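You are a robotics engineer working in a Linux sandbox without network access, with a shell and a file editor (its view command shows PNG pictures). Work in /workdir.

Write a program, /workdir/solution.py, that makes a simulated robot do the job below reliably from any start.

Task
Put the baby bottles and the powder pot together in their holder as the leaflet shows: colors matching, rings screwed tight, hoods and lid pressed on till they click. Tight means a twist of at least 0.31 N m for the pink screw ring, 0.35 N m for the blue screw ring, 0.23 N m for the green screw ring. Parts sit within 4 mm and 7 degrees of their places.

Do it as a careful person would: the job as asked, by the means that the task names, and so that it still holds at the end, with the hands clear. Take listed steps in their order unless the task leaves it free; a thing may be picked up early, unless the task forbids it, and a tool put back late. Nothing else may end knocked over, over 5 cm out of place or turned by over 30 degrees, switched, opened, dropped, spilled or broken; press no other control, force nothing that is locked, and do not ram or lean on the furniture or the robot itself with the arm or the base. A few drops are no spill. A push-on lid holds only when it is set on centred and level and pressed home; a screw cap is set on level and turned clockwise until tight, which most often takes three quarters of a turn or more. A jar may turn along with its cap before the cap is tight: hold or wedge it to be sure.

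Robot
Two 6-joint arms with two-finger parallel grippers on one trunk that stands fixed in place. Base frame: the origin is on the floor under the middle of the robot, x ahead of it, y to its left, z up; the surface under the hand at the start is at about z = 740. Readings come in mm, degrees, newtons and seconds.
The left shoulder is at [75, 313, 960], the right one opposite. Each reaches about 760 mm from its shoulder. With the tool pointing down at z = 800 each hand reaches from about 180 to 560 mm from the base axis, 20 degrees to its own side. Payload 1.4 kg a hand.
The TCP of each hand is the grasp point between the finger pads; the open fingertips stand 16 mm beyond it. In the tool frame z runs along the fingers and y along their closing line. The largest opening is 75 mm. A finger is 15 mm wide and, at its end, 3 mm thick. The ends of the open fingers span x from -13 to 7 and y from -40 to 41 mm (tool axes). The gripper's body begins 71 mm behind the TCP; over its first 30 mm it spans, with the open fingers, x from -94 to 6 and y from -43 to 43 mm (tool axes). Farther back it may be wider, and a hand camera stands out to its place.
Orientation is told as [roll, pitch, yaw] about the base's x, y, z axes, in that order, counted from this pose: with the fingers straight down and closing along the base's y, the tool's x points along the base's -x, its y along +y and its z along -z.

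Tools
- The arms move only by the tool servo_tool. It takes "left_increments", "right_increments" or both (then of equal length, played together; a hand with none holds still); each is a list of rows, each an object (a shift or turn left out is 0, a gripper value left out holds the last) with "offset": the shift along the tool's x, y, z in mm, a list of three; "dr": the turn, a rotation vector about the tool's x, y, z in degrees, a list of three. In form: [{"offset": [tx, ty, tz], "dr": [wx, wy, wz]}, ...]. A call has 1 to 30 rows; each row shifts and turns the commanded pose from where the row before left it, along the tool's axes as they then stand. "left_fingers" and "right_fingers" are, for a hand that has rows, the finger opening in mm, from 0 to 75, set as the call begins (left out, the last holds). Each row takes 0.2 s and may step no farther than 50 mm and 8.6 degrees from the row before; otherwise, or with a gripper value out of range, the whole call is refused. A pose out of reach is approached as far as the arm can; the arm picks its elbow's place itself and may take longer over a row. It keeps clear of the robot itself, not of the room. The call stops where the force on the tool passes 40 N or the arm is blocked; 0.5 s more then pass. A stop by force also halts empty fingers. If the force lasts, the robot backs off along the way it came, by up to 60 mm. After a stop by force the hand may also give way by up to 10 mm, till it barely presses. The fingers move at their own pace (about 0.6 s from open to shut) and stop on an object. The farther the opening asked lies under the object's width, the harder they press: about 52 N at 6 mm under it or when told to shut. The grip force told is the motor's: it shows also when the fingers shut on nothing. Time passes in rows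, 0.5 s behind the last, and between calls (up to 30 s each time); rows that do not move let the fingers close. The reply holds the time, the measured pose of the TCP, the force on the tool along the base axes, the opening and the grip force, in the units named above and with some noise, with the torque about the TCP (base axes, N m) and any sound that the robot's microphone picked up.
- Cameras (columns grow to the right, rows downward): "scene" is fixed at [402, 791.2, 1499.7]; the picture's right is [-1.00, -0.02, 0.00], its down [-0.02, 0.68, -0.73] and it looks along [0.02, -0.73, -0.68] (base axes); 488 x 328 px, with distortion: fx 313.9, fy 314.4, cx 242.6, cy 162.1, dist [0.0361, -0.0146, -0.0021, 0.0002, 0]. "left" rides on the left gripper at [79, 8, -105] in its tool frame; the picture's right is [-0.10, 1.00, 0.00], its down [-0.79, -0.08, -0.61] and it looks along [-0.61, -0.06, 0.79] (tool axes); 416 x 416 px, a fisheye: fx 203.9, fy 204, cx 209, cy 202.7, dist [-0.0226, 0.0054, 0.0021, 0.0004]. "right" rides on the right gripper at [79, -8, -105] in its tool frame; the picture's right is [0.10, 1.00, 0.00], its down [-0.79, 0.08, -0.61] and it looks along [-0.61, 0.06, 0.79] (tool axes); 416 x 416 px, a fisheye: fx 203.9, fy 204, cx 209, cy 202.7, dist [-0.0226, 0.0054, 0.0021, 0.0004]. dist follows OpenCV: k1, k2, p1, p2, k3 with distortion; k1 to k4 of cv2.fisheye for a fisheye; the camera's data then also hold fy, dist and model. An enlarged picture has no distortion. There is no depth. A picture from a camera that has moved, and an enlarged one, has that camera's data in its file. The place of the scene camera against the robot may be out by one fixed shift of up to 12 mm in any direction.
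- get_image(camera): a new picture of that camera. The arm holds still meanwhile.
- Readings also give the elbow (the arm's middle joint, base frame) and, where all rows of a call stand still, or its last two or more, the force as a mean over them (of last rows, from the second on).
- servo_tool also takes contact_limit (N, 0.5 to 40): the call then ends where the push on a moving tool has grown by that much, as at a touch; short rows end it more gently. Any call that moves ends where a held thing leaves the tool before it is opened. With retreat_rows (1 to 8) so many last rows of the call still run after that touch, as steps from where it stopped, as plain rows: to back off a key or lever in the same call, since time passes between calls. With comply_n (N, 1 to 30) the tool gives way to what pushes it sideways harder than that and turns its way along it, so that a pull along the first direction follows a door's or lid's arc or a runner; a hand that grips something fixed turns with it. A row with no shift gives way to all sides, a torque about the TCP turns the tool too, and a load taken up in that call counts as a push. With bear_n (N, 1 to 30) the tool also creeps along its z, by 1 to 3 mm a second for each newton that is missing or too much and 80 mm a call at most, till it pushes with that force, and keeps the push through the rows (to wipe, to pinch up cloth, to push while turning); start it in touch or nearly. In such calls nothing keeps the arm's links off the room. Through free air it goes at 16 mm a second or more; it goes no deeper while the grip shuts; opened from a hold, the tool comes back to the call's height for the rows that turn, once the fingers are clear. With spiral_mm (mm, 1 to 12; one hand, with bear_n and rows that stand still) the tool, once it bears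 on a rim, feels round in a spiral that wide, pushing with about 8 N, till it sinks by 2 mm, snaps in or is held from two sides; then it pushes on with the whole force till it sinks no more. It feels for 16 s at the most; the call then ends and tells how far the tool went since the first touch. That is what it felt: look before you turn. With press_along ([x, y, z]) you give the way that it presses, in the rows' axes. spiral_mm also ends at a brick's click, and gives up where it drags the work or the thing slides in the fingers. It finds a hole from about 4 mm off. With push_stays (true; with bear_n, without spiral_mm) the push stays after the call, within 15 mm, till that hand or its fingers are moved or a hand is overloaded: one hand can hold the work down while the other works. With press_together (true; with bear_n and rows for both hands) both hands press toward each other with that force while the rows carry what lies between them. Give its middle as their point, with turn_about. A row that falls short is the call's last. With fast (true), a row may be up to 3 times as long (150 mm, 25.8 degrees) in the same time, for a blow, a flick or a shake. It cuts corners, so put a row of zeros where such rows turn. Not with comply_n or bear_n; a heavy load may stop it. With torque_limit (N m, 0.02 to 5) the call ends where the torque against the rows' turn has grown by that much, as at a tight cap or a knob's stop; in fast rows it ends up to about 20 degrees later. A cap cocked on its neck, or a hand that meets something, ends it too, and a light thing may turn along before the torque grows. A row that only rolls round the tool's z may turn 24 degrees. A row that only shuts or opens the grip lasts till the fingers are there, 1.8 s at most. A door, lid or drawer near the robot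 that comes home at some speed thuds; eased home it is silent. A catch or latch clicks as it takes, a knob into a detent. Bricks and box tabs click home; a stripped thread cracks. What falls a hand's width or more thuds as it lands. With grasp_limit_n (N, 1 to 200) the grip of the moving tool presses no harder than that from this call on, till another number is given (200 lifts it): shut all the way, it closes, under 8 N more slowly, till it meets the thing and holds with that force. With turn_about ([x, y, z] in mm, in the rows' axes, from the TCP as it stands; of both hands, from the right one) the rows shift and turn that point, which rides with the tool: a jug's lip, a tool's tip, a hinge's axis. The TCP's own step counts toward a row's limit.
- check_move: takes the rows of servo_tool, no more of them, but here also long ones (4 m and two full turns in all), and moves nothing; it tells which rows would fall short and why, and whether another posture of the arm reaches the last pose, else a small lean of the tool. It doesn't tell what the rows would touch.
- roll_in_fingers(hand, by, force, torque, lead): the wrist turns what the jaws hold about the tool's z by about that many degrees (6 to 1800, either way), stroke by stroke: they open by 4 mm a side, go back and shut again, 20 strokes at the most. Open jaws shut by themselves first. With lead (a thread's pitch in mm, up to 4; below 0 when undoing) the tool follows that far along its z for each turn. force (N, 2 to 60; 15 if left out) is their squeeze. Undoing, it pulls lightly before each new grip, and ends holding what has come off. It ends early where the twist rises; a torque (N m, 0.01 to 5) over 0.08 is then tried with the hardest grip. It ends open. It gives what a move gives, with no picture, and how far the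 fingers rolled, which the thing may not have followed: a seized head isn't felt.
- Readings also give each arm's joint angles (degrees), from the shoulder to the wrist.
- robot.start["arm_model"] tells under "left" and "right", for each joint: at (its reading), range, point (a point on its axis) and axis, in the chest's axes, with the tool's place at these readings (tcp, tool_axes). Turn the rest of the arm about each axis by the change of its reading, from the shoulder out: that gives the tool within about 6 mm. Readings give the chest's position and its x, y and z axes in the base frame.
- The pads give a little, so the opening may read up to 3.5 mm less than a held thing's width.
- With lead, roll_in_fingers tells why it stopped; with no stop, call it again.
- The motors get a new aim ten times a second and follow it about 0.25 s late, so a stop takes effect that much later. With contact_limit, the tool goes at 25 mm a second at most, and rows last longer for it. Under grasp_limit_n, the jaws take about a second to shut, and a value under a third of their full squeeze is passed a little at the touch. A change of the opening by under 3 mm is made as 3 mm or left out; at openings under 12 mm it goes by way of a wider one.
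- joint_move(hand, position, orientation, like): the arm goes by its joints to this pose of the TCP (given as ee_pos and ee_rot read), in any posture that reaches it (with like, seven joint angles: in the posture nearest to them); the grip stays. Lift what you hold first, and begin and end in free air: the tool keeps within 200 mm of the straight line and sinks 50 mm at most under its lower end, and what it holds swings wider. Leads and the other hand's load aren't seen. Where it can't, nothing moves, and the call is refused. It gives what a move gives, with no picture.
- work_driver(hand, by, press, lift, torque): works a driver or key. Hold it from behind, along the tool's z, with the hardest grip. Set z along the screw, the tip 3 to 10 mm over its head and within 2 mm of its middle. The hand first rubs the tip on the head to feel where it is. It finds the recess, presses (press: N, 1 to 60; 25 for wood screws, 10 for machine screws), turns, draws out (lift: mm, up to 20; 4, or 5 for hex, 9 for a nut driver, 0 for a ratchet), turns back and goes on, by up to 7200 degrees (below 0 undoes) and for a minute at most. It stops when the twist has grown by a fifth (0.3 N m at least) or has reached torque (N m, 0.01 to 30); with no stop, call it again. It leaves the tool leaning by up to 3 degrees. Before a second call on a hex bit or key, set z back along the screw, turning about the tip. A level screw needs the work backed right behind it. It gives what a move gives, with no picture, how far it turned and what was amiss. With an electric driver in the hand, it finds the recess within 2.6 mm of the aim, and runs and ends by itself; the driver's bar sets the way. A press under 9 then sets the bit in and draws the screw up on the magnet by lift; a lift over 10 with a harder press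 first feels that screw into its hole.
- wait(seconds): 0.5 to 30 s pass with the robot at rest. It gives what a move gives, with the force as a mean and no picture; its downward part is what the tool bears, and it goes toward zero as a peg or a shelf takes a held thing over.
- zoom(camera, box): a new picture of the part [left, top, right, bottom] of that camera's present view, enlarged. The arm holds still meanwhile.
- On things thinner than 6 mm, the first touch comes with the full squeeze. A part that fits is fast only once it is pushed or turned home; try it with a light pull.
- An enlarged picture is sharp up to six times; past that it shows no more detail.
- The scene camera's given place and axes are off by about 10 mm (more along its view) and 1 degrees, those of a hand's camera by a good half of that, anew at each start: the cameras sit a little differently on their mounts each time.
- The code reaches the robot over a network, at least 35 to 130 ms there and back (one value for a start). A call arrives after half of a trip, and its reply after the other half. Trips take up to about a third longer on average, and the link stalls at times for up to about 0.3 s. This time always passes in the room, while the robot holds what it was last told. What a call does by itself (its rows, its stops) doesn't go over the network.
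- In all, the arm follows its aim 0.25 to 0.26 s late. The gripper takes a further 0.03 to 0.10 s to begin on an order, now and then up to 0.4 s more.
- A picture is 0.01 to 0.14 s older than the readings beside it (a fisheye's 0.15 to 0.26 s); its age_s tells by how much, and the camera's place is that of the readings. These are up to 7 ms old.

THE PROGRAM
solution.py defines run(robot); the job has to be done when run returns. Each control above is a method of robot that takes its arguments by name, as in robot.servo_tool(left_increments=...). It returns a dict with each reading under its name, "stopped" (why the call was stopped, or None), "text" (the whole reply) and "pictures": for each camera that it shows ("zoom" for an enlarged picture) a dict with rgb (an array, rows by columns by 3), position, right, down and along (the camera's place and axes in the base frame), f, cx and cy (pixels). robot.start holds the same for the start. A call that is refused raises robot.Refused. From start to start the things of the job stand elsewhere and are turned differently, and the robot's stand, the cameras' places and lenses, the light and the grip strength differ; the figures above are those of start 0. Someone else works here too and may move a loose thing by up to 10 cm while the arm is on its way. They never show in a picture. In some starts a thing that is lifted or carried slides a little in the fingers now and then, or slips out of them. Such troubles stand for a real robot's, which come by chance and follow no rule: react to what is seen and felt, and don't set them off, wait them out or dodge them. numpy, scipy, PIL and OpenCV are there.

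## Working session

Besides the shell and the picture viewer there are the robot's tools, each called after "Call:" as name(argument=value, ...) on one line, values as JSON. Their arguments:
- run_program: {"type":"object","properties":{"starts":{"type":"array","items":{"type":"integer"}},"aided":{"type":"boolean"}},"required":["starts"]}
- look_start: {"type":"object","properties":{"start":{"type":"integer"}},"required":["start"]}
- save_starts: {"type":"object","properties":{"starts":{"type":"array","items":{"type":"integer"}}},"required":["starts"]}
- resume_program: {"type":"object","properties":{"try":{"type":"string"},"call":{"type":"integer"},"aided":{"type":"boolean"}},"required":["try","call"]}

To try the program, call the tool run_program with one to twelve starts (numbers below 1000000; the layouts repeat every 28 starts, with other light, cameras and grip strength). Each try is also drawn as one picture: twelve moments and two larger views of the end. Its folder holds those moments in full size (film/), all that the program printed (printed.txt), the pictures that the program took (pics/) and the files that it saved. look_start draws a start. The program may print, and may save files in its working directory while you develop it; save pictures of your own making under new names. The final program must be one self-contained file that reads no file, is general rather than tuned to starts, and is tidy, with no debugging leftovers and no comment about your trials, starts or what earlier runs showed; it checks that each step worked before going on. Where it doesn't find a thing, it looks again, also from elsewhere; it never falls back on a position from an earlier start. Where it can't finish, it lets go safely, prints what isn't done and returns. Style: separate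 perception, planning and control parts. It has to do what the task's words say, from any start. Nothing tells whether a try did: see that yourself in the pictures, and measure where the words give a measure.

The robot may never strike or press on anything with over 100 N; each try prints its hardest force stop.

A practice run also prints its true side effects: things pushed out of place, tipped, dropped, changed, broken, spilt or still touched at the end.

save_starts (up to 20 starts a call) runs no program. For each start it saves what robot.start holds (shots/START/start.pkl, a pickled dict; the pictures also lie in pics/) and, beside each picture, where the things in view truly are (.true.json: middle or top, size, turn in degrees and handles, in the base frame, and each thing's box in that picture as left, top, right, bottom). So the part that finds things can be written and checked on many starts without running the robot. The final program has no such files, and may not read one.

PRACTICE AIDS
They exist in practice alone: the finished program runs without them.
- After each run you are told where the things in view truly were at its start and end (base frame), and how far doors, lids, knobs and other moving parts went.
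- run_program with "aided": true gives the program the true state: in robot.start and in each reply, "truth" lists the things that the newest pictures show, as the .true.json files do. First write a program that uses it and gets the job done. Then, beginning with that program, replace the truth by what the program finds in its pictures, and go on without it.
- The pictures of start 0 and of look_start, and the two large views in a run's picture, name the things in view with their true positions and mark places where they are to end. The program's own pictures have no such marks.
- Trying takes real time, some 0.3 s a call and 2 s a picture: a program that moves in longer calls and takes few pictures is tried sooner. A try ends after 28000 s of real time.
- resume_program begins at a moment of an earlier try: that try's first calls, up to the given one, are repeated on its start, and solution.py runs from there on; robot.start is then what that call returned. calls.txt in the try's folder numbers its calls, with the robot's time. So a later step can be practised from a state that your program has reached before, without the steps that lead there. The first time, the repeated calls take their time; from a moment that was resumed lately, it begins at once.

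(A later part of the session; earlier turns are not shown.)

```bash
cd /workdir; cat src/j_job.py
```

```text
# =============================================================================
# The job
# =============================================================================

# Where a hand looks from in a survey: its bearing and reach from the arm's base, its height, lean and roll.
SURVEY = ((0, 260, 1000, 8, 0), (20, 250, 1000, 8, 70), (35, 300, 1015, 14, 0), (22, 470, 1025, 24, -70),
          (15, 470, 1025, 24, 80), (0, 460, 1025, 20, 0), (-15, 470, 1025, 24, -80), (-22, 470, 1025, 24, 70),
          (-35, 300, 1015, 14, 0), (-20, 250, 1000, 8, -70))
FINGER_REGION = [95, 115, 325, 345]
TIGHT = {"pink": 0.31, "blue": 0.35, "green": 0.23}
RING_PUSH = 18.0   # a ring binds unless it is pushed onto its bottle
THREAD = 860.0   # how far a ring is turned to be sure that it is down
SQUEEZE = 19.0   # how far it is then turned against the steadied bottle, with the teat's rim giving way
PUSH_ON = ("hood", "lid")
BARE = ("well", "bottle", "pot")   # tops that are best located together with their well
ATTEMPTS = 5
MOST_STEPS = 110
SETBACKS = (Mishap, ArithmeticError, LookupError, ValueError)   # a fit or a plan may also break down on its data


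def survey_joints(hand, bearing, reach, height, lean, roll):
    position = flat(arm_base(hand)) + reach * direction(bearing) + height * Z
    return inverse_kinematics(hand, pose(position, tool_rotation(bearing, lean) @ about(2, roll)))


def parking_pose(hand):
    return pose([230.0, 470.0 * SIDE[hand], 1000.0], tool_rotation(35.0 * SIDE[hand], 0.0))


def attempt(action, *arguments):
    try:
        action(*arguments)
    except SETBACKS as setback:
        print(f"{action.__name__.replace('_', ' ')}: {setback}")


class Job:
    """Takes the leaflet's steps one by one, and looks at or feels the outcome of each.

    fast holds the feeders that are tight and the hoods and lid that have clicked. unsure is set when things
    may lie elsewhere than is known; doubted are parts that may no longer be on their stacks.
    """

    def __init__(self, robot):
        self.body = Body(robot)
        self.arms = self.body.arms
        self.parts, self.doubted, self.fast = [], [], set()
        self.planner = self.hold = None
        self.failures, self.hops = Counter(), Counter()
        self.surveys, self.unsure, self.holder_set = 0, False, False

    @property
    def missing(self):
        return lacking(self.parts, self.planner.stacks if self.planner else STACKS)

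    # ----- Looking -----

    def fit_cameras(self):
        """Finds how the cameras sit on the hands, from pictures of the fingers."""
        self.body.move({hand: [survey_joints(hand, *SURVEY[0])] for hand in SIDE})
        shots = {hand: [] for hand in SIDE}
        for opening in (WIDEST, 24.0):
            self.body.play(dict.fromkeys(SIDE, 3 * [pose()]), left_fingers=opening, right_fingers=opening)
            for hand, arm in self.arms.items():
                shots[hand].append((arm.enlarged(FINGER_REGION), arm.opening))
        for hand, arm in self.arms.items():
            arm.model.mount = fit_mount(arm.model.mount, shots[hand])

    def survey(self):
        """Wide pictures of the whole table, from other places each time."""
        pictures, swing, way = [], 5.0 * (self.surveys % 3 - 3 * (self.surveys % 3 == 2)), (-1) ** self.surveys
        self.surveys += 1
        for bearing, reach, height, lean, roll in SURVEY:
            routes = {hand: [survey_joints(hand, bearing + swing, reach, height, lean, way * roll)] for hand in SIDE}
            if self.body.move(routes, left_fingers=4, right_fingers=4) not in (None, FELL_SHORT):
                raise Mishap("an arm was stopped while looking round")
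            pictures += [arm.picture() for arm in self.arms.values()]
        return pictures

    def take_stock(self):
        pictures = [Picture(self.body.reply["pictures"][hand], arm) for hand, arm in self.arms.items()]
        self.fit_cameras()
        for picture in pictures:
            picture.locate()
        while self.missing and self.surveys < 2 or not self.parts and self.surveys < 4:
            pictures += self.survey()
            found = take_stock(pictures)
            self.parts[:] = found if any(part.kind == "well" for part in found) else []
        if not self.parts:
            raise Mishap("the holder was not found")
        for part in self.parts:
            part.pose = grounded(part)
        models = {hand: arm.model for hand, arm in self.arms.items()}
        self.planner = Planner(models, Room(pictures, self.parts), self.parts)

    def look_round(self):
        """Looks over the whole table again for parts that have moved or fallen."""
        for arm in self.arms.values():
            self.park(arm)
        pictures = self.survey()
        for picture in pictures:
            review(picture, self.parts, [])
        unseen = [part for part in self.parts if (part.loose or part in self.doubted)
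                  and len(cross_check(pictures, [part], self.planner.others(part))) < 2]
        self.parts[:] = [part for part in self.parts if not (part.loose and part in unseen)]
        known = [part for part in self.parts if part not in unseen]
        for part in seek(pictures, lacking(known, self.planner.stacks), known, True):
            if any(length(flat(p.centre - part.centre)) < 20 for p in unseen if not p.loose):
                continue
            if (part.kind, part.colour) not in self.missing:
                self.parts.remove([p for p in unseen if p.name == part.name and p in self.parts][0])
            self.parts.append(part.at(grounded(part)))
        self.unsure, self.doubted = False, []

    def glance(self, arm):
        """Follows what has moved within the hand's view; tells how far the holder has."""
        carried = self.carried()
        before = np.array([well.foot for well in self.planner.wells])
        review(arm.picture(), self.parts, carried)
        moved = length(np.array([well.foot for well in self.planner.wells]) - before).max()
        self.holder_set &= moved < 30
        return moved

    def carried(self):
        """The parts in the hand, with their poses brought up to date."""
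        if self.hold is None:
            return []
        load = self.planner.moving_with(self.hold.part)
        shift_all(load, self.arms[self.hold.hand].tool @ self.hold.inside @ inverse(self.hold.part.pose))
        return load

    def look_at(self, arm, part):
        """The part as it is seen from close by."""
        sighting = judge(arm.close_up([part], 16), part, 12.0, self.planner.others(part), 2.0)
        if sighting.score < 0.35:
            self.unsure = True
            raise Mishap("it is not where it was seen before")
        return sighting.part

    def look_at_held(self, arm):
        hold = self.hold
        self.carried()
        found, score = fit_held(arm.close_up([hold.part], 12), hold.part, self.planner.others(hold.part))
        if score > 0.3:
            hold.inside = inverse(arm.tool) @ found.pose

    def look_at_stack(self, arm, stack):
        """Where a stack's foot would be under its top, as that is seen from close by; None if it is not seen."""
        self.carried()
        bare = stack[-1].kind in BARE
        shown = stack if bare else stack[1:]
        picture, others = arm.close_up(shown, 12), self.planner.others(*shown)
        fit = fit_parts(picture, shown, 10.0, (10, 10, 2.0), 0.0 if bare else (1.5, 1.5, 0), others)
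        top = shown[-1].at(fit.motion @ shown[-1].pose)
        there = fit.quality > 0.25 and (bare or overlap(picture, top, others) > 0.3)
        return stack[0].foot + top.centre - shown[-1].centre if there else None

    def look_at_seat(self, arm, well, seat):
        """The seat's place as it is seen from just over it, in one picture with the held part."""
        hold, stack = self.hold, self.planner.stack(well)
        self.carried()
        offset = seat - hold.part.seated(well).foot - hold.handling.early * Z
        stack = stack if stack[-1].kind in BARE else stack[1:]
        shown = [part.at(shifted(part.pose, offset)) for part in stack]
        picture = arm.close_up([hold.part, *shown], 8, seat[2] - 55)
        others = self.planner.others(*stack, hold.part)
        found, score = fit_held(picture, hold.part, others + shown)
        if score > 0.5:
            hold.inside = inverse(arm.tool) @ found.pose
        for search, spread, least in ((7.0, 4, 0.45), (20.0, 12, 0.52)):
            fit = fit_parts(picture, shown, search, (spread, spread, 2.0), 0.0, others + self.carried())
            shift = apply(fit.motion, seat) - seat
            if fit.quality > least and length(flat(shift)) < search and abs(shift[2]) < 5:
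                return seat + shift
        return seat

    def doubt(self, stack):
        self.unsure, self.doubted = True, stack[1:]
        return Mishap(f"the {stack[-1].name} is not where it was seen before")

    # ----- Moving -----

    def park(self, arm):
        if length((arm.tool - parking_pose(arm.hand))[:3, 3]) > 25:
            self.follow(arm, parking_pose(arm.hand), arm.opening)

    def travel(self, arm, tool, opening=None):
        """Takes the tool through the air to a pose, with the other arm out of the way."""
        for other in self.arms.values():
            if other is not arm:
                self.park(other)
        self.follow(arm, tool, opening)

    def follow(self, arm, tool, opening):
        hold = self.hold if self.hold and self.hold.hand == arm.hand else None
        obstacles = self.planner.others(*self.carried()) if hold else self.parts
        level = hold and hold.part.kind != "vent" and min(hold.part.axis[2], (tool @ hold.inside)[2, 2]) > 0.9
        upright = hold.inside[:3, 2] if level else None
        goal = arm.model.nearest(tool)
        if joint_room(goal) < -2:
            raise Mishap("it is out of reach")
        route = self.planner.route(arm.hand, arm.q, goal, max(opening or 0, arm.opening), obstacles,
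                                   hold.skin if hold else np.zeros((0, 3)), upright)
        fingers = {} if hold else {arm.hand + "_fingers": float(np.clip(opening, 0, WIDEST))}
        self.check(arm, arm.move(route, 30.0 if hold else 42.0, **fingers))

    def check(self, arm, stopped=None):
        """Makes sure that a move has met nothing and that the hand still holds what it held."""
        if self.hold and self.hold.hand == arm.hand and not arm.holds(self.hold.handling):
            self.carried()
            self.hold.part.pose = self.hold.origin
            self.hold, self.unsure = None, True
            raise Mishap("it slipped out of the fingers")
        if stopped:
            self.unsure = True
            raise Mishap(f"the {arm.hand} arm was stopped")

    def rise(self, arm, height, **options):
        """Takes the tool straight up or down, as far as the arm reaches."""
        tools = shifted(arm.tool, np.linspace(0, height, 6)[:, None] * Z)
        reached = np.flatnonzero(joint_room(arm.model.nearest(tools)) > -1)
        if len(reached) and reached[-1]:
            stopped = arm.line(tools[reached[-1]], **options)
            self.check(arm, None if options else stopped)
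            if height > 0:
                arm.adapt(2.5)

    def descend(self, arm, tool, height):
        """Lowers the open hand to a pose, with a halt at which the arm's droop is felt."""
        self.check(arm, arm.line(shifted(tool, 0.7 * height * Z), shifted(tool, 14 * Z), speed=14.0, rest=2))
        for within in (2.5, 2.8, 3.2, 4.0, 5.5):
            arm.adapt()
            self.check(arm, arm.line(tool, speed=7.0, rest=2))
            if abs(arm.tool[2, 3] - tool[2, 3]) < within and arm.q[2] > 46:
                arm.centre(np.zeros(3), tool[:3, 3], 1.8)
            if np.abs(arm.tool - tool)[:3, 3].max() < within:
                return
        raise Mishap("the hand does not get to it")

    def release(self, arm, height):
        opening = self.hold.handling.opening
        self.hold = None
        arm.open(opening)
        self.rise(arm, height)

    # ----- Taking and setting down -----

    def take(self, arm, carry):
        """Grips a part and lifts it. Tells False, with nothing touched, if things have moved since the plan."""
        part, handling, height = carry.part, carry.handling, approach_height(carry.part)
        planned = part.frame @ carry.grasp
        self.travel(arm, shifted(planned, height * Z), handling.opening)
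        self.glance(arm)
        if length((part.frame @ carry.grasp - planned)[:3, 3]) > 30:
            return False
        seen = self.look_at(arm, part)
        shift_all(self.planner.moving_with(part), grounded(seen) @ inverse(part.pose))
        if not self.planner.still_fits(carry):
            return False
        tool = seen.frame @ carry.grasp
        self.descend(arm, tool, height)
        place = self.rest_on_rim(arm, seen.frame, 11.0) if handling is HANDLING["teat"] else seen.frame
        if not arm.grip(handling):
            self.rise(arm, height)
            raise Mishap("the fingers did not get hold of it")
        inside = inverse(arm.tool) @ place
        inside = shifted(inside, -(inverse(arm.tool) @ tool)[1, 3] * Y)
        self.hold, part.well = Hold(arm.hand, part, handling, inside, inside, part.pose), None
        self.rise(arm, height)
        return True

    @staticmethod
    def rest_on_rim(arm, place, depth):
        """Slides the fingers loosely down a teat till their tips bear on its rim; tells the teat's pose then."""
        arm.open(SHAPES["teat"].soft + 1)
        arm.bear_down(depth)
        tips = apply(arm.tool, np.array(box([-7.5, 7.5], [0], [FINGERTIP])))
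        return shifted(place, (tips[:, 2].min() - TEAT_RIM - place[2, 3]) * Z)

    def lay_down(self, arm, end):
        """Puts what the hand holds on the table."""
        hold = self.hold
        self.check(arm, arm.line(shifted(end, 25 * Z), shifted(end, 2.5 * Z), speed=12.0))
        if hold.handling.force > 24:
            arm.push(hold.foot, 5)
        rest = hold.part.at(arm.tool @ hold.inside)
        rest.pose = shifted(rest.frame, (TABLE - rest.at(rest.frame).skin[:, 2].min()) * Z)
        shift_all(self.carried(), rest.pose @ inverse(hold.part.pose))
        self.release(arm, approach_height(rest))

    def relay(self, arm, goal):
        """Brings what the hand holds to a resting place."""
        for look in (True, False):
            end = self.planner.stance(self.hold, goal, arm.tool)
            if end is None:
                raise Mishap("there is no room to put it down")
            if look:
                self.travel(arm, shifted(end, 45 * Z))
                self.glance(arm)
                if goal.kind != "well":
                    self.look_at_held(arm)
        self.travel(arm, shifted(end, 40 * Z))
        self.lay_down(arm, end)

    def seat_stance(self, arm, well):
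        end = self.planner.stance(self.hold, self.hold.part.seated(well), arm.tool)
        if end is None:
            raise Mishap("its place can't be reached")
< truncated lines 311-349 >
...side * unit(flat(arm.tool[:3, 0]))
        arm.centre(point, seat + aside, 0.7)
        if kind == "teat":
            seat = self.look_at_seat(arm, well, seat)
            arm.centre(point, seat + aside, 0.7)
        self.check(arm, arm.line(shifted(arm.tool, (seat - apply(arm.tool, hold.foot))[2] * Z), speed=6.0, rest=1))
        if kind == "teat":
            return seat, self.slide_on(arm, seat)
        if kind == "vent":
            self.look_at_held(arm)
        else:
            self.check(arm, arm.push(hold.foot, 5))
            if not self.is_down(arm, seat):
                arm.feel_round()
                self.check(arm)
        return seat, self.is_down(arm, seat)

    def is_down(self, arm, seat):
        there = arm.tool @ self.hold.inside
        return there[2, 3] - seat[2] < self.hold.handling.leeway and angle_between(there[:3, 2], Z) < 12

    def slide_on(self, arm, seat):
        """Pushes a teat down by its rim, as it fits the vent's knob only while it is round.

        Tells if it is on the knob; it can't be squeezed flat then. If it is not, the fingers have it again.
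        """
        hold, place = self.hold, arm.tool @ self.hold.inside
        place = self.rest_on_rim(arm, place, place[2, 3] - seat[2] + hold.handling.early + 3)
        arm.shut(hold.handling)
        self.check(arm)
        hold.inside = inverse(arm.tool) @ place
        return arm.opening > hold.handling.width + 1.2

    def clicked(self, heard):
        """Whether there has been a click since that many sounds were heard."""
        return any("snap" in sound or "click" in sound for sound in self.body.sounds[heard:])

    def press(self, arm, point, heard):
        """Presses down ever harder at a point in tool axes, till there is a click; tells if there was one."""
        first = apply(arm.tool, point)
        for force in (11, 17, 22, 27, 32):
            strayed = length((apply(arm.tool, point) - first) * [1.0, 1.0, 0.5]) > 8
            if self.clicked(heard) or strayed or arm.push(point, force):
                break
        arm.relax()
        return self.clicked(heard)

    def seat(self, arm, well):
        """Sets what the hand holds in its place, and presses it home if it is a hood or the lid."""
        part, lift, heard = self.hold.part, self.hold.handling.lift, len(self.body.sounds)
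        for aside in (0.0, 0.0, 2.0, -2.0):
            seat, down = self.lower_on(arm, well, self.sight_seat(arm, well), aside)
            if down or part.kind in PUSH_ON and self.clicked(heard):
                break
            self.rise(arm, lift)
        else:
            raise Mishap("it does not go into its place")
        if part.kind in PUSH_ON and self.press(arm, self.hold.foot, heard):
            self.fast.add(part)
        part.pose, part.well = part.seated(well).pose, well
        self.release(arm, max(lift, 50.0))
        if part.kind not in PUSH_ON or part not in self.fast:
            self.inspect(arm, part, seat - HANDLING[part.kind].early * (part.kind != "ring") * Z)

    def inspect(self, arm, part, seat):
        """Makes sure that a part sits on its seat; one that does not counts as loose again."""
        expected = part.at(pose(seat))
        found, score = fit_seated(arm.close_up([expected], 16), expected, self.planner.others(part))
        miss = (found.centre - expected.centre) / (2.0 if part.kind == "vent" else 1.0)
        askew = angle_between(found.axis, Z) > (16 if part.kind == "vent" else 8)
        high = miss[2] > HANDLING[part.kind].leeway + 2 and part.kind not in ("ring", "teat")
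        if score > 0.35 and length(flat(miss)) < 10 and not high and not askew:
            return
        self.hops[part] += 1
        part.pose, part.well = shifted(found.pose, flat(part.foot - seat)), None
        self.unsure |= score < 0.35
        raise Mishap("it does not sit right")

    def carry(self, carry):
        arm = self.arms[carry.hand]
        if not self.take(arm, carry):
            self.failures[carry.part.name] += 0.4
        elif carry.goal.well:
            self.seat(arm, carry.goal.well)
        else:
            self.hops[carry.part] += 1
            self.relay(arm, carry.goal)
            self.holder_set |= carry.part.kind == "well"

    # ----- Screwing and pressing -----

    def screw(self, arm, stroke):
        """One stroke: grips the ring and turns it under a push."""
        handling = HANDLING["ring"]
        if not arm.grip(handling):
            raise Mishap("the fingers did not get hold of it")
        self.check(arm, arm.push(handling.depth * Z, RING_PUSH))
        self.check(arm, arm.move(arm.model.joints(stroke[1:]), 47.0, pushing=True))
        arm.open(handling.opening)

    def screw_down(self, ring):
        """Turns a ring till the bottle turns along in its well; from then on the stack is one feeder."""
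        hand, stroke = self.planner.somehow(self.planner.stroke, ring)
        arm, handling, stack = self.arms[hand], HANDLING["ring"], self.planner.stack(ring.well)
        self.travel(arm, shifted(stroke[0], handling.lift * Z), handling.opening)
        if self.glance(arm) > 20:
            return
        seen, score = fit_tilted(arm.close_up([ring], 12), ring.at(shifted(ring.pose, 4 * Z)),
                                 self.planner.others(ring), 10.0, (10, 10, 3), 0.0)
        if score < 0.35:
            raise self.doubt(stack)
        stroke = shifted(self.planner.stroke(ring, [hand])[1], flat(seen.foot - ring.foot))
        self.travel(arm, shifted(stroke[0], handling.lift * Z), handling.opening)
        self.descend(arm, stroke[0], handling.lift)
        for count in range(int(np.ceil(THREAD / (10 * len(stroke) - 10)))):
            if count:
                self.check(arm, arm.move(arm.model.joints(stroke[::-1]), 47.0))
            self.screw(arm, stroke)
        self.rise(arm, handling.lift)
        self.parts[:] = self.planner.others(*stack[1:]) + [Part("feeder", ring.colour, pose()).seated(ring.well)]
        self.planner.stacks[ring.colour] = ("feeder", "hood")

    def steady(self, helper, grip):
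        """The second hand looks at the feeder that the first one holds, and grips its body."""
        feeder, = self.carried()
        self.check(helper, helper.line(grip @ pose(-60 * Z), speed=20.0))
        seen, score = fit_tilted(helper.close_up([feeder], 12), feeder, self.planner.others(feeder), 14.0, 8, 2.0)
        if score < 0.3:
            raise Mishap("the second hand does not see it")
        grip = shifted(grip, apply(seen.pose, STEADYING.height * Z) - apply(grip, STEADYING.depth * Z))
        self.check(helper, helper.line(grip @ pose(-40 * Z), grip, speed=10.0))
        helper.centre(np.zeros(3), grip[:3, 3], 1.8)
        if not helper.grip(STEADYING):
            raise Mishap("the second hand did not get hold of it")

    def twist(self, arm, helper):
        """Turns the ring of a steadied feeder well past the torque asked for; tells if it got there.

        The joints' friction adds to the torque read at the ring and takes from that read at the bottle.
        """
        feeder, = self.carried()
        axis, centre, tight = feeder.axis, feeder.centre, TIGHT[feeder.colour]
        efforts = {own.hand: (apply(inverse(own.tool), centre), way * RING_PUSH * axis, way * (2 * tight + 0.1) * axis)
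                   for own, way in ((arm, -1), (helper, 1))}
        firsts, turns, idle, most = (arm.tool, helper.tool), np.zeros(2), 0.0, 0.0
        self.check(arm, self.body.exert(efforts))
        for _ in range(int(TWIST / 4)):
            step = np.clip(idle + SQUEEZE + 2 - np.ptp(turns), 3, 6)
            goal = turned(firsts[0], turn(-min(turns[0] + step, TWIST) * axis), centre)
            self.check(arm, arm.line(goal, speed=12.0, rest=2, pushing=True))
            turns = np.array([turn_vector(first[:3, :3] @ own.tool[:3, :3].T) @ axis
                              for own, first in zip((arm, helper), firsts)])
            felt = np.subtract(arm.reading("ft_torque"), helper.reading("ft_torque")) @ axis / 2
            most = max(most, felt)
            idle = np.ptp(turns) if most < 0.2 else idle
            if np.ptp(turns) - idle > SQUEEZE + 7 * (most < 1.5 * tight + 0.1) or felt > 1.1:
                break
        return most > 1.35 * tight + 0.08

    def tighten(self, feeder):
        """Lifts a feeder out of its well, tightens its ring between both hands and puts it back."""
        well, carry = feeder.well, self.planner.somehow(self.planner.lifting, feeder)
        arm, helper = self.arms[carry.hand], self.arms[OTHER[carry.hand]]
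        if carry.part is not feeder:
            return self.carry(carry)
        if not self.take(arm, carry):
            raise Mishap("it has moved")
        self.look_at_held(arm)
        tool, grip = self.planner.meeting(self.hold)
        self.travel(arm, tool)
        self.look_at_held(arm)
        self.follow(helper, grip @ pose(-STAND_OFF * Z), WIDEST)
        try:
            self.steady(helper, grip)
            if self.twist(arm, helper):
                self.fast.add(feeder)
        finally:
            self.body.exert({arm.hand: IDLE, helper.hand: IDLE})
            helper.open(WIDEST)
            helper.line(helper.tool @ pose(-45 * Z), grip @ pose(-STAND_OFF * Z), speed=20.0)
        self.seat(arm, well)
        if feeder not in self.fast:
            raise Mishap("it does not get tight")

    def press_home(self, part):
        """Presses on the top of a hood or lid that has not clicked yet; if that fails, it is to be set on anew."""
        hand, tool = self.planner.touch(part)
        arm, heard = self.arms[hand], len(self.body.sounds)
        self.travel(arm, shifted(tool, 40 * Z), 0.0)
        if self.glance(arm) > 20:
            return
        seat = self.look_at_stack(arm, [part.well, part])
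        if seat is None:
            raise self.doubt([part.well, part])
        tool = shifted(self.planner.touch(part)[1], flat(seat - part.well.foot))
        self.check(arm, arm.line(tool, speed=10.0))
        clicked = self.press(arm, FINGERTIP * Z, heard)
        self.rise(arm, 40.0)
        if not clicked:
            part.well = None
            raise Mishap("it does not click")
        self.fast.add(part)

    # ----- The steps in their order -----

    def done(self, part):
        return not part.loose and (part in self.fast or part.kind not in PUSH_ON + ("ring", "feeder"))

    def next_part(self):
        """The first part in the leaflet's order that is not done and whose stack is ready for it."""
        ready = []
        for part in self.parts:
            if self.done(part) or self.failures[part.name] >= ATTEMPTS * (2 if part.kind in ("vent", "teat") else 1):
                continue
            well = part.well or self.planner.well_for(part)
            below = [p for p in self.planner.stack(well)[1:] if p is not part and self.done(p)]
            if len(below) == self.planner.stacks[well.colour].index(part.kind):
                ready.append(part)
        return min(ready, default=None,
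                   key=lambda p: (STEPS.index(p.kind), p.loose, -self.hops[p], strain(p.centre).min()))

    def prepare(self):
        """The carry that has to come before the holder is filled, if there is one."""
        if any(part.well for part in self.parts) or self.failures["holder"] >= ATTEMPTS:
            self.planner.site = self.planner.wells
            return None
        carry = None if self.holder_set else self.planner.somehow(self.planner.holder_carry)
        if carry is None:
            self.holder_set, self.planner.site = True, self.planner.wells
        return carry or self.planner.somehow(self.planner.rescue)

    def step(self):
        """Takes the next step; tells False when there is none left."""
        name, carry, self.planner.grace = "holder", None, 0.0
        for arm in self.arms.values():
            arm.command = None
        try:
            if self.unsure:
                self.look_round()
            carry = self.prepare()
            if carry is None:
                part = self.next_part()
                if part is None:
                    self.unsure = bool(self.missing) and self.surveys < 6
                    return self.unsure
                name = part.name
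                if not part.loose:
                    {"ring": self.screw_down, "feeder": self.tighten}.get(part.kind, self.press_home)(part)
                    return True
                carry = self.planner.somehow(self.planner.next_carry, part, self.hops[part])
            self.carry(carry)
        except SETBACKS as setback:
            print(f"{name}: {setback}")
            self.failures[name] += 1
            self.planner.failed += [carry] if carry else []
            self.let_go()
        return True

    def put_away(self, arm):
        end = self.planner.refuge(self.hold, arm.tool)
        if end is None:
            raise Mishap("there is no room to put it down")
        self.travel(arm, shifted(end, 40 * Z))
        self.lay_down(arm, end)

    def put_aside(self, arm):
        """Takes what the hand holds, as it hangs there, over a free place and lowers it."""
        self.carried()
        for ways in itertools.islice(self.planner.resting_places(self.hold.part), 40):
            tool = shifted(arm.tool, flat(ways[0].centre - self.hold.part.centre)) if ways else None
            if ways and joint_room(arm.model.joints(tool)) > 5:
                self.travel(arm, tool)
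                break
        self.put_down_here(arm)

    def put_down_here(self, arm):
        """Lowers what the hand holds till it touches something."""
        self.rise(arm, TABLE - min(part.skin[:, 2].min() for part in self.carried()), contact_limit=8)
        self.unsure = True
        self.release(arm, 60.0)

    def withdraw(self, arm):
        self.hold = None
        if arm.tool[2, 3] < TABLE + 190:
            if arm.reading("grasp_force") > 2:
                arm.open(min(arm.opening + 14, WIDEST))
            self.rise(arm, 55.0)

    def let_go(self):
        """Puts down whatever a hand holds and takes the hands clear of the parts."""
        for remedy in (self.put_away, self.put_aside, self.put_down_here):
            if self.hold:
                attempt(remedy, self.arms[self.hold.hand])
        for arm in self.arms.values():
            attempt(self.withdraw, arm)

    def assemble(self):
        self.take_stock()
        for _ in range(MOST_STEPS):
            if not self.step():
                break
        for arm in self.arms.values():
            attempt(self.park, arm)

    def report(self):
        undone = [f"{colour} {kind} (not found)" for kind, colour in self.missing]
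        undone += [part.name for part in self.parts if not self.done(part)]
        print("Not done: " + ", ".join(undone) if undone else "All parts are in their places, tight and clicked.")


def run(robot):
    job = Job(robot)
    attempt(job.assemble)
    job.report()
```

```bash
cd /workdir; sed -n 305,352p src/j_job.py; cat src/i_control.py
```

```text
        self.lay_down(arm, end)

    def seat_stance(self, arm, well):
        end = self.planner.stance(self.hold, self.hold.part.seated(well), arm.tool)
        if end is None:
            raise Mishap("its place can't be reached")
        return end

    def sight_seat(self, arm, well):
        """Looks at the held part and at its stack; tells the tool's pose at the seat."""
        hold, stack, tried = self.hold, self.planner.stack(well), []
        for _ in range(4):
            hover = shifted(self.seat_stance(arm, well), hold.handling.lift * Z)
            tried.append(self.planner.viewpoint(hold, hover, stack[-1], tried))
            self.travel(arm, tried[-1])
            if self.glance(arm) > 25:
                continue
            self.look_at_held(arm)
            foot = self.look_at_stack(arm, stack)
            if foot is not None:
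                return shifted(self.seat_stance(arm, well), foot - well.foot)
        raise self.doubt(stack)

    def close_in(self, arm, well, end):
        """Brings the held part from high over its seat to just over it, by sight; tells the seat's place."""
        hold, handling = self.hold, self.hold.handling
        seat = apply(end, hold.foot)
        self.travel(arm, shifted(end, handling.lift * Z))
        seat = np.r_[self.look_at_seat(arm, well, seat)[:2], seat[2]]
        for _ in range(3):
            over = shifted(end, seat - apply(end, hold.foot))
            tools = [shifted(over, height * Z) for height in (arm.tool[2, 3] - over[2, 3], handling.gate)]
            self.check(arm, arm.line(*tools, speed=10.0, rest=2))
            arm.adapt(0.8)
            before, seat = seat, self.look_at_seat(arm, well, seat)
            if length(flat(seat - before)) < 4.5:
                break
        return seat

    def lower_on(self, arm, well, end, aside):
        """Lowers the held part onto its seat, or that far aside of it; tells the seat's place and if it is down."""
        hold, kind = self.hold, self.hold.part.kind
        seat = self.close_in(arm, well, end)
        point = apply(hold.inside, hold.part.shape.centre * (kind == "vent"))
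        aside = aside * unit(flat(arm.tool[:3, 0]))
        arm.centre(point, seat + aside, 0.7)
        if kind == "teat":
            seat = self.look_at_seat(arm, well, seat)


# =============================================================================
# Control
# =============================================================================

FELL_SHORT = "it fell short"
IDLE = np.zeros((3, 3))


def read_pose(reply, hand):
    rotation = Rotation.from_euler("xyz", reply[hand + "_ee_rot"], degrees=True).as_matrix()
    return pose(reply[hand + "_ee_pos"], rotation @ DOWN)


def read_joints(reply, hand):
    """The joint angles, sharpened by the finer reading of the TCP."""
    q = np.delete(np.array(reply[hand + "_joint angles"], float), 2)
    told, reckoned = read_pose(reply, hand), forward(hand, q)
    miss = np.r_[told[:3, 3] - reckoned[:3, 3], turn_vector(told[:3, :3] @ reckoned[:3, :3].T)]
    weight = 1 / np.array([0.1, 0.1, 0.1, 0.07, 0.07, 0.07])
    slope = weight[:, None] * jacobian(hand, q)
    return q + np.linalg.solve(slope.T @ slope + np.eye(6) / 0.06 ** 2, slope.T @ (weight * miss))


def steps_between(poses):
    """The steps from pose to pose, cut up where they are too long for a row."""
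    steps = []
    for step in inverse(poses[:-1]) @ poses[1:]:
        count = int(max(length(step[:3, 3]) / 49.0, length(turn_vector(step[:3, :3])) / 8.5)) + 1
        marks = blend(pose(), step, np.linspace(0, 1, count + 1))
        steps += list(inverse(marks[:-1]) @ marks[1:])
    return steps


class Arm:
    """One arm with its readings. Its joints trail their aims by friction, droop, and give under the tool's effort.

    All three are made up for here. An effort is a point in tool axes, a force exerted there, and a torque.
    """

    def __init__(self, body, hand):
        self.body, self.hand = body, hand
        picture = body.reply["pictures"][hand]
        self.lens = Lens(picture)
        self.model = ArmModel(hand, inverse(read_pose(body.reply, hand)) @ camera_pose(picture))
        self.q, self.command = read_joints(body.reply, hand), None
        self.slack, self.way, self.droop = np.zeros((3, 6))
        self.effort = IDLE
        self.trail = np.array([0.25, 0.7, 0.4, 0.55, 0.45, 0.5])

    @property
    def tool(self):
        return self.model.tool(self.q, self.slack)

    @property
    def opening(self):
        return self.reading("gripper_width")

    @property
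    def aim(self):
        """The joint angles that the motors are now told to hold."""
        q = inverse_kinematics(self.hand, self.command)
        return np.where(np.isnan(q), self.q, q)

    def reading(self, name):
        return self.body.reply[f"{self.hand}_{name}"]

    def torques(self, q):
        return joint_torques(self.hand, q, *self.effort)

    def note(self, way):
        q = read_joints(self.body.reply, self.hand) - FLEX * self.torques(self.q)
        self.slack = np.where(way != 0, way, np.clip(self.slack + (q - self.q) / 0.3, -1, 1))
        self.q = q

    def lag(self, most):
        """How much more than expected the joints that have last moved lag behind their aims.

        That tells nothing under an effort, or with the elbow nearly straight.
        """
        surprise = np.clip(self.aim - self.q - self.droop - self.trail * self.way, -most, most)
        return surprise * (self.way != 0) * (self.effort is IDLE and self.aim[2] > 22)

    def learn(self):
        surprise = self.lag(0.8)
        self.droop = self.droop + 0.15 * surprise
        self.trail = np.clip(self.trail + 0.15 * surprise * self.way, 0.1, 1.3)

    def adapt(self, most=1.2):
        """Fits the droop to the present posture and load; for an arm that has come to rest in free air."""
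        if self.command is not None:
            self.droop = np.clip(self.droop + self.lag(most), -2.2, 2.2)

    def relax(self):
        """Ends the tool's effort. After a stop the commanded pose is not known; it is set to the measured one then."""
        if self.command is not None and self.effort is not IDLE:
            self.body.exert({self.hand: IDLE})
        if self.command is None:
            self.command, self.way, self.effort = read_pose(self.body.reply, self.hand), np.zeros(6), IDLE
            with suppress(Mishap):   # it is refused close to the other hand
                self.body.call("joint_move", hand=self.hand, position=self.reading("ee_pos"),
                               orientation=self.reading("ee_rot"), like=self.reading("joint angles"))

    def exerting(self, effort):
        """The steps of the commanded pose that change the tool's effort where it stands."""
        if self.command is None:
            self.relax()
        before, self.effort = self.torques(self.q), effort
        aims = self.aim + np.linspace(0, 1, 5)[:, None] * GIVE * (self.torques(self.q) - before)
        aims = np.clip(aims[1:], JOINT_MIN, JOINT_MAX)
        return steps_between(np.concatenate([self.command[None], forward(self.hand, aims)]))

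    def steps(self, route, speed, pushing):
        """The steps of the commanded pose that lead the joints along a route; notes the way that each last moves."""
        if self.command is None or not pushing:
            self.relax()
        path = paced(self.hand, np.vstack([self.q, route]), speed)
        ways, way, turning = [], np.zeros(6), self.q.copy()
        for q in path:
            moved = (np.abs(q - turning) > 0.12) | ((q - turning) * way > 0)
            way = np.where(moved, np.sign(q - turning), way)
            turning = np.where(moved, q, turning)
            ways.append(way)
        aims = path + self.droop + self.trail * np.array(ways) + GIVE * self.torques(path)
        aims, self.way = np.clip(aims, JOINT_MIN, JOINT_MAX), way
        return steps_between(np.concatenate([self.command[None], forward(self.hand, aims)]))

    def move(self, route, speed=40.0, **options):
        """Follows a route; a soft part that gives way in the grip stops the arm as if lost, so it goes on then."""
        for _ in range(3):
            stopped = self.body.move({self.hand: route}, speed, **options)
            if "left the tool" not in (stopped or ""):
                break
            route = route[min(length(np.array(route) - self.q).argmin() + 1, len(route) - 1):]
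        return stopped

    def line(self, *tools, speed=22.0, **options):
        """Moves the tool straight from pose to pose; tells why it stopped, if it did."""
        ends = [self.tool, *tools]
        path = self.model.nearest(np.concatenate([blend(a, b, np.linspace(0.2, 1, 5)) for a, b in zip(ends, tools)]))
        reached = joint_room(path) > -2
        if not reached[-1]:
            raise Mishap("it is out of reach")
        return self.move(path[reached], speed, **options)

    def centre(self, point, target, within):
        """Brings a point in tool axes over a target with the wrist's joints, which have the least friction."""
        before = np.inf
        for _ in range(4):
            miss = (target - apply(self.tool, point))[:2]
            if not within < length(miss) < before + 0.7:
                break
            before = length(miss)
            self.relax()
            slope = jacobian(self.hand, self.q, apply(forward(self.hand, self.q), point))[:2, 3:5]
            change = np.clip(np.linalg.solve(slope.T @ slope + 0.2 * np.eye(2), slope.T @ miss), -1.5, 1.5)
            resting, change = self.aim - self.trail * self.way, np.r_[0, 0, 0, change, 0]
            self.way = way = np.sign(change) * (np.abs(change) > 0.1)
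            goal = np.where(way != 0, self.q + change + self.droop + self.trail * way, resting)
            run_up = goal - way * (2 * self.trail + 0.9)
            commands = forward(self.hand, np.array([self.aim, run_up, run_up, (run_up + goal) / 2, goal, goal]))
            self.body.play({self.hand: steps_between(commands)}, {self.hand: way})

    def hold(self, rows, **options):
        return self.body.play({self.hand: rows * [pose()]}, **options)

    def open(self, width):
        self.relax()
        self.hold(2, **{self.hand + "_fingers": float(width)})

    def shut(self, handling):
        for _ in range(2):
            if not self.hold(6, grasp_limit_n=handling.force, **{self.hand + "_fingers": handling.least}):
                break

    def holds(self, handling):
        """Whether there is something between the shut fingers; a light grip that does not show is read again."""
        if self.reading("grasp_force") < 1:
            self.body.call("wait", seconds=0.5)
        return self.reading("grasp_force") > 0.5 and self.opening > 0.5 * handling.width

    def grip(self, handling):
        """Shuts the fingers; tells if they have what they are meant to. If not, they are opened again."""
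        self.shut(handling)
        if self.holds(handling) and abs(self.opening - handling.width) < handling.give:
            return True
        self.open(handling.opening)
        return False

    def push(self, point, force):
        """Pushes straight down at a point in tool axes, which has to be in touch; tells why it stopped, if it did."""
        return self.body.exert({self.hand: (point, -force * Z, 0.0)})

    def bear_down(self, depth):
        """Lowers the tool that far or till something holds it up, and leaves it resting there."""
        self.line(shifted(self.tool, -depth * Z), speed=5.0, rest=2)
        self.command = None
        self.relax()

    def feel_round(self):
        """Lets the tool, which bears on a rim, seek the opening in a spiral."""
        self.hold(4, bear_n=8, press_along=(-self.tool[2, :3]).tolist(), spiral_mm=4)
        self.command = None

    def picture(self):
        return Picture(self.body.call("get_image", camera=self.hand)["pictures"][self.hand], self)

    def enlarged(self, region):
        return self.body.call("zoom", camera=self.hand, box=region)["pictures"]["zoom"]

    def close_up(self, parts, margin, floor=0.0):
        return Picture(self.enlarged(framing(self.lens, self.tool @ self.model.mount, parts, margin, floor)), self)


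class Body:
    """The robot's controls, with the state of both arms kept up to date. sounds is all that it has heard."""

    def __init__(self, robot):
        self.robot, self.reply, self.sounds = robot, robot.start, []
        self.arms = {hand: Arm(self, hand) for hand in SIDE}

    def call(self, control, ways=None, **arguments):
        try:
            reply = getattr(self.robot, control)(**arguments)
        except self.robot.Refused as refusal:
            raise Mishap(f"a call was refused ({refusal})") from refusal
        if reply.get("heard"):
            self.sounds.append(str(reply["heard"]))
        if "left_ee_pos" in reply:
            self.reply = reply
            for hand, arm in self.arms.items():
                arm.note((ways or {}).get(hand, np.zeros(6)))
        return reply

    def play(self, steps, ways=None, **options):
        """Plays a list of steps for each moving hand; tells why it stopped, if it did."""
        count = max(len(own) for own in steps.values())
        for first in range(0, count, 30):
            chunks = {hand: [*own, *count * [pose()]][first:min(first + 30, count)] for hand, own in steps.items()}
            rows = {hand + "_increments": [{"offset": step[:3, 3].tolist(), "dr": turn_vector(step[:3, :3]).tolist()}
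                                           for step in chunk] for hand, chunk in chunks.items()}
            stopped = self.call("servo_tool", ways, **rows, **options)["stopped"]
            for hand, chunk in chunks.items():
                arm = self.arms[hand]
                known = arm.command is not None and not stopped
                arm.command = np.linalg.multi_dot([arm.command, *chunk]) if known else None
            if stopped:
                return stopped
        return None

    def exert(self, efforts):
        """Changes the effort of each given hand; tells why it stopped, if it did."""
        return self.play({hand: self.arms[hand].exerting(effort) + 2 * [pose()] for hand, effort in efforts.items()})

    def move(self, routes, speed=40.0, rest=0, pushing=False, **options):
        """Moves each hand through its list of joint angles and rests some rows; tells why it stopped, if it did."""
        steps = {hand: self.arms[hand].steps(route, speed, pushing) + rest * [pose()] for hand, route in routes.items()}
        stopped = self.play(steps, {hand: self.arms[hand].way for hand in routes}, **options)
        for hand in () if stopped else routes:
            arm = self.arms[hand]
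            wanted, there = forward(hand, routes[hand][-1]), forward(hand, arm.q)
            if np.abs(arm.q - routes[hand][-1]).max() > 3.5 and not pushing:
                arm.command, arm.droop = None, arm.droop / 2
            else:
                arm.learn()
            miss = (there - wanted)[:3, 3] * [1.0, 1.0, 0.4]   # a load makes the arm sag
            if length(miss) > 26 or length(turn_vector(wanted[:3, :3].T @ there[:3, :3])) > 7 + 5 * pushing:
                arm.command, stopped = None, FELL_SHORT
        return stopped
```

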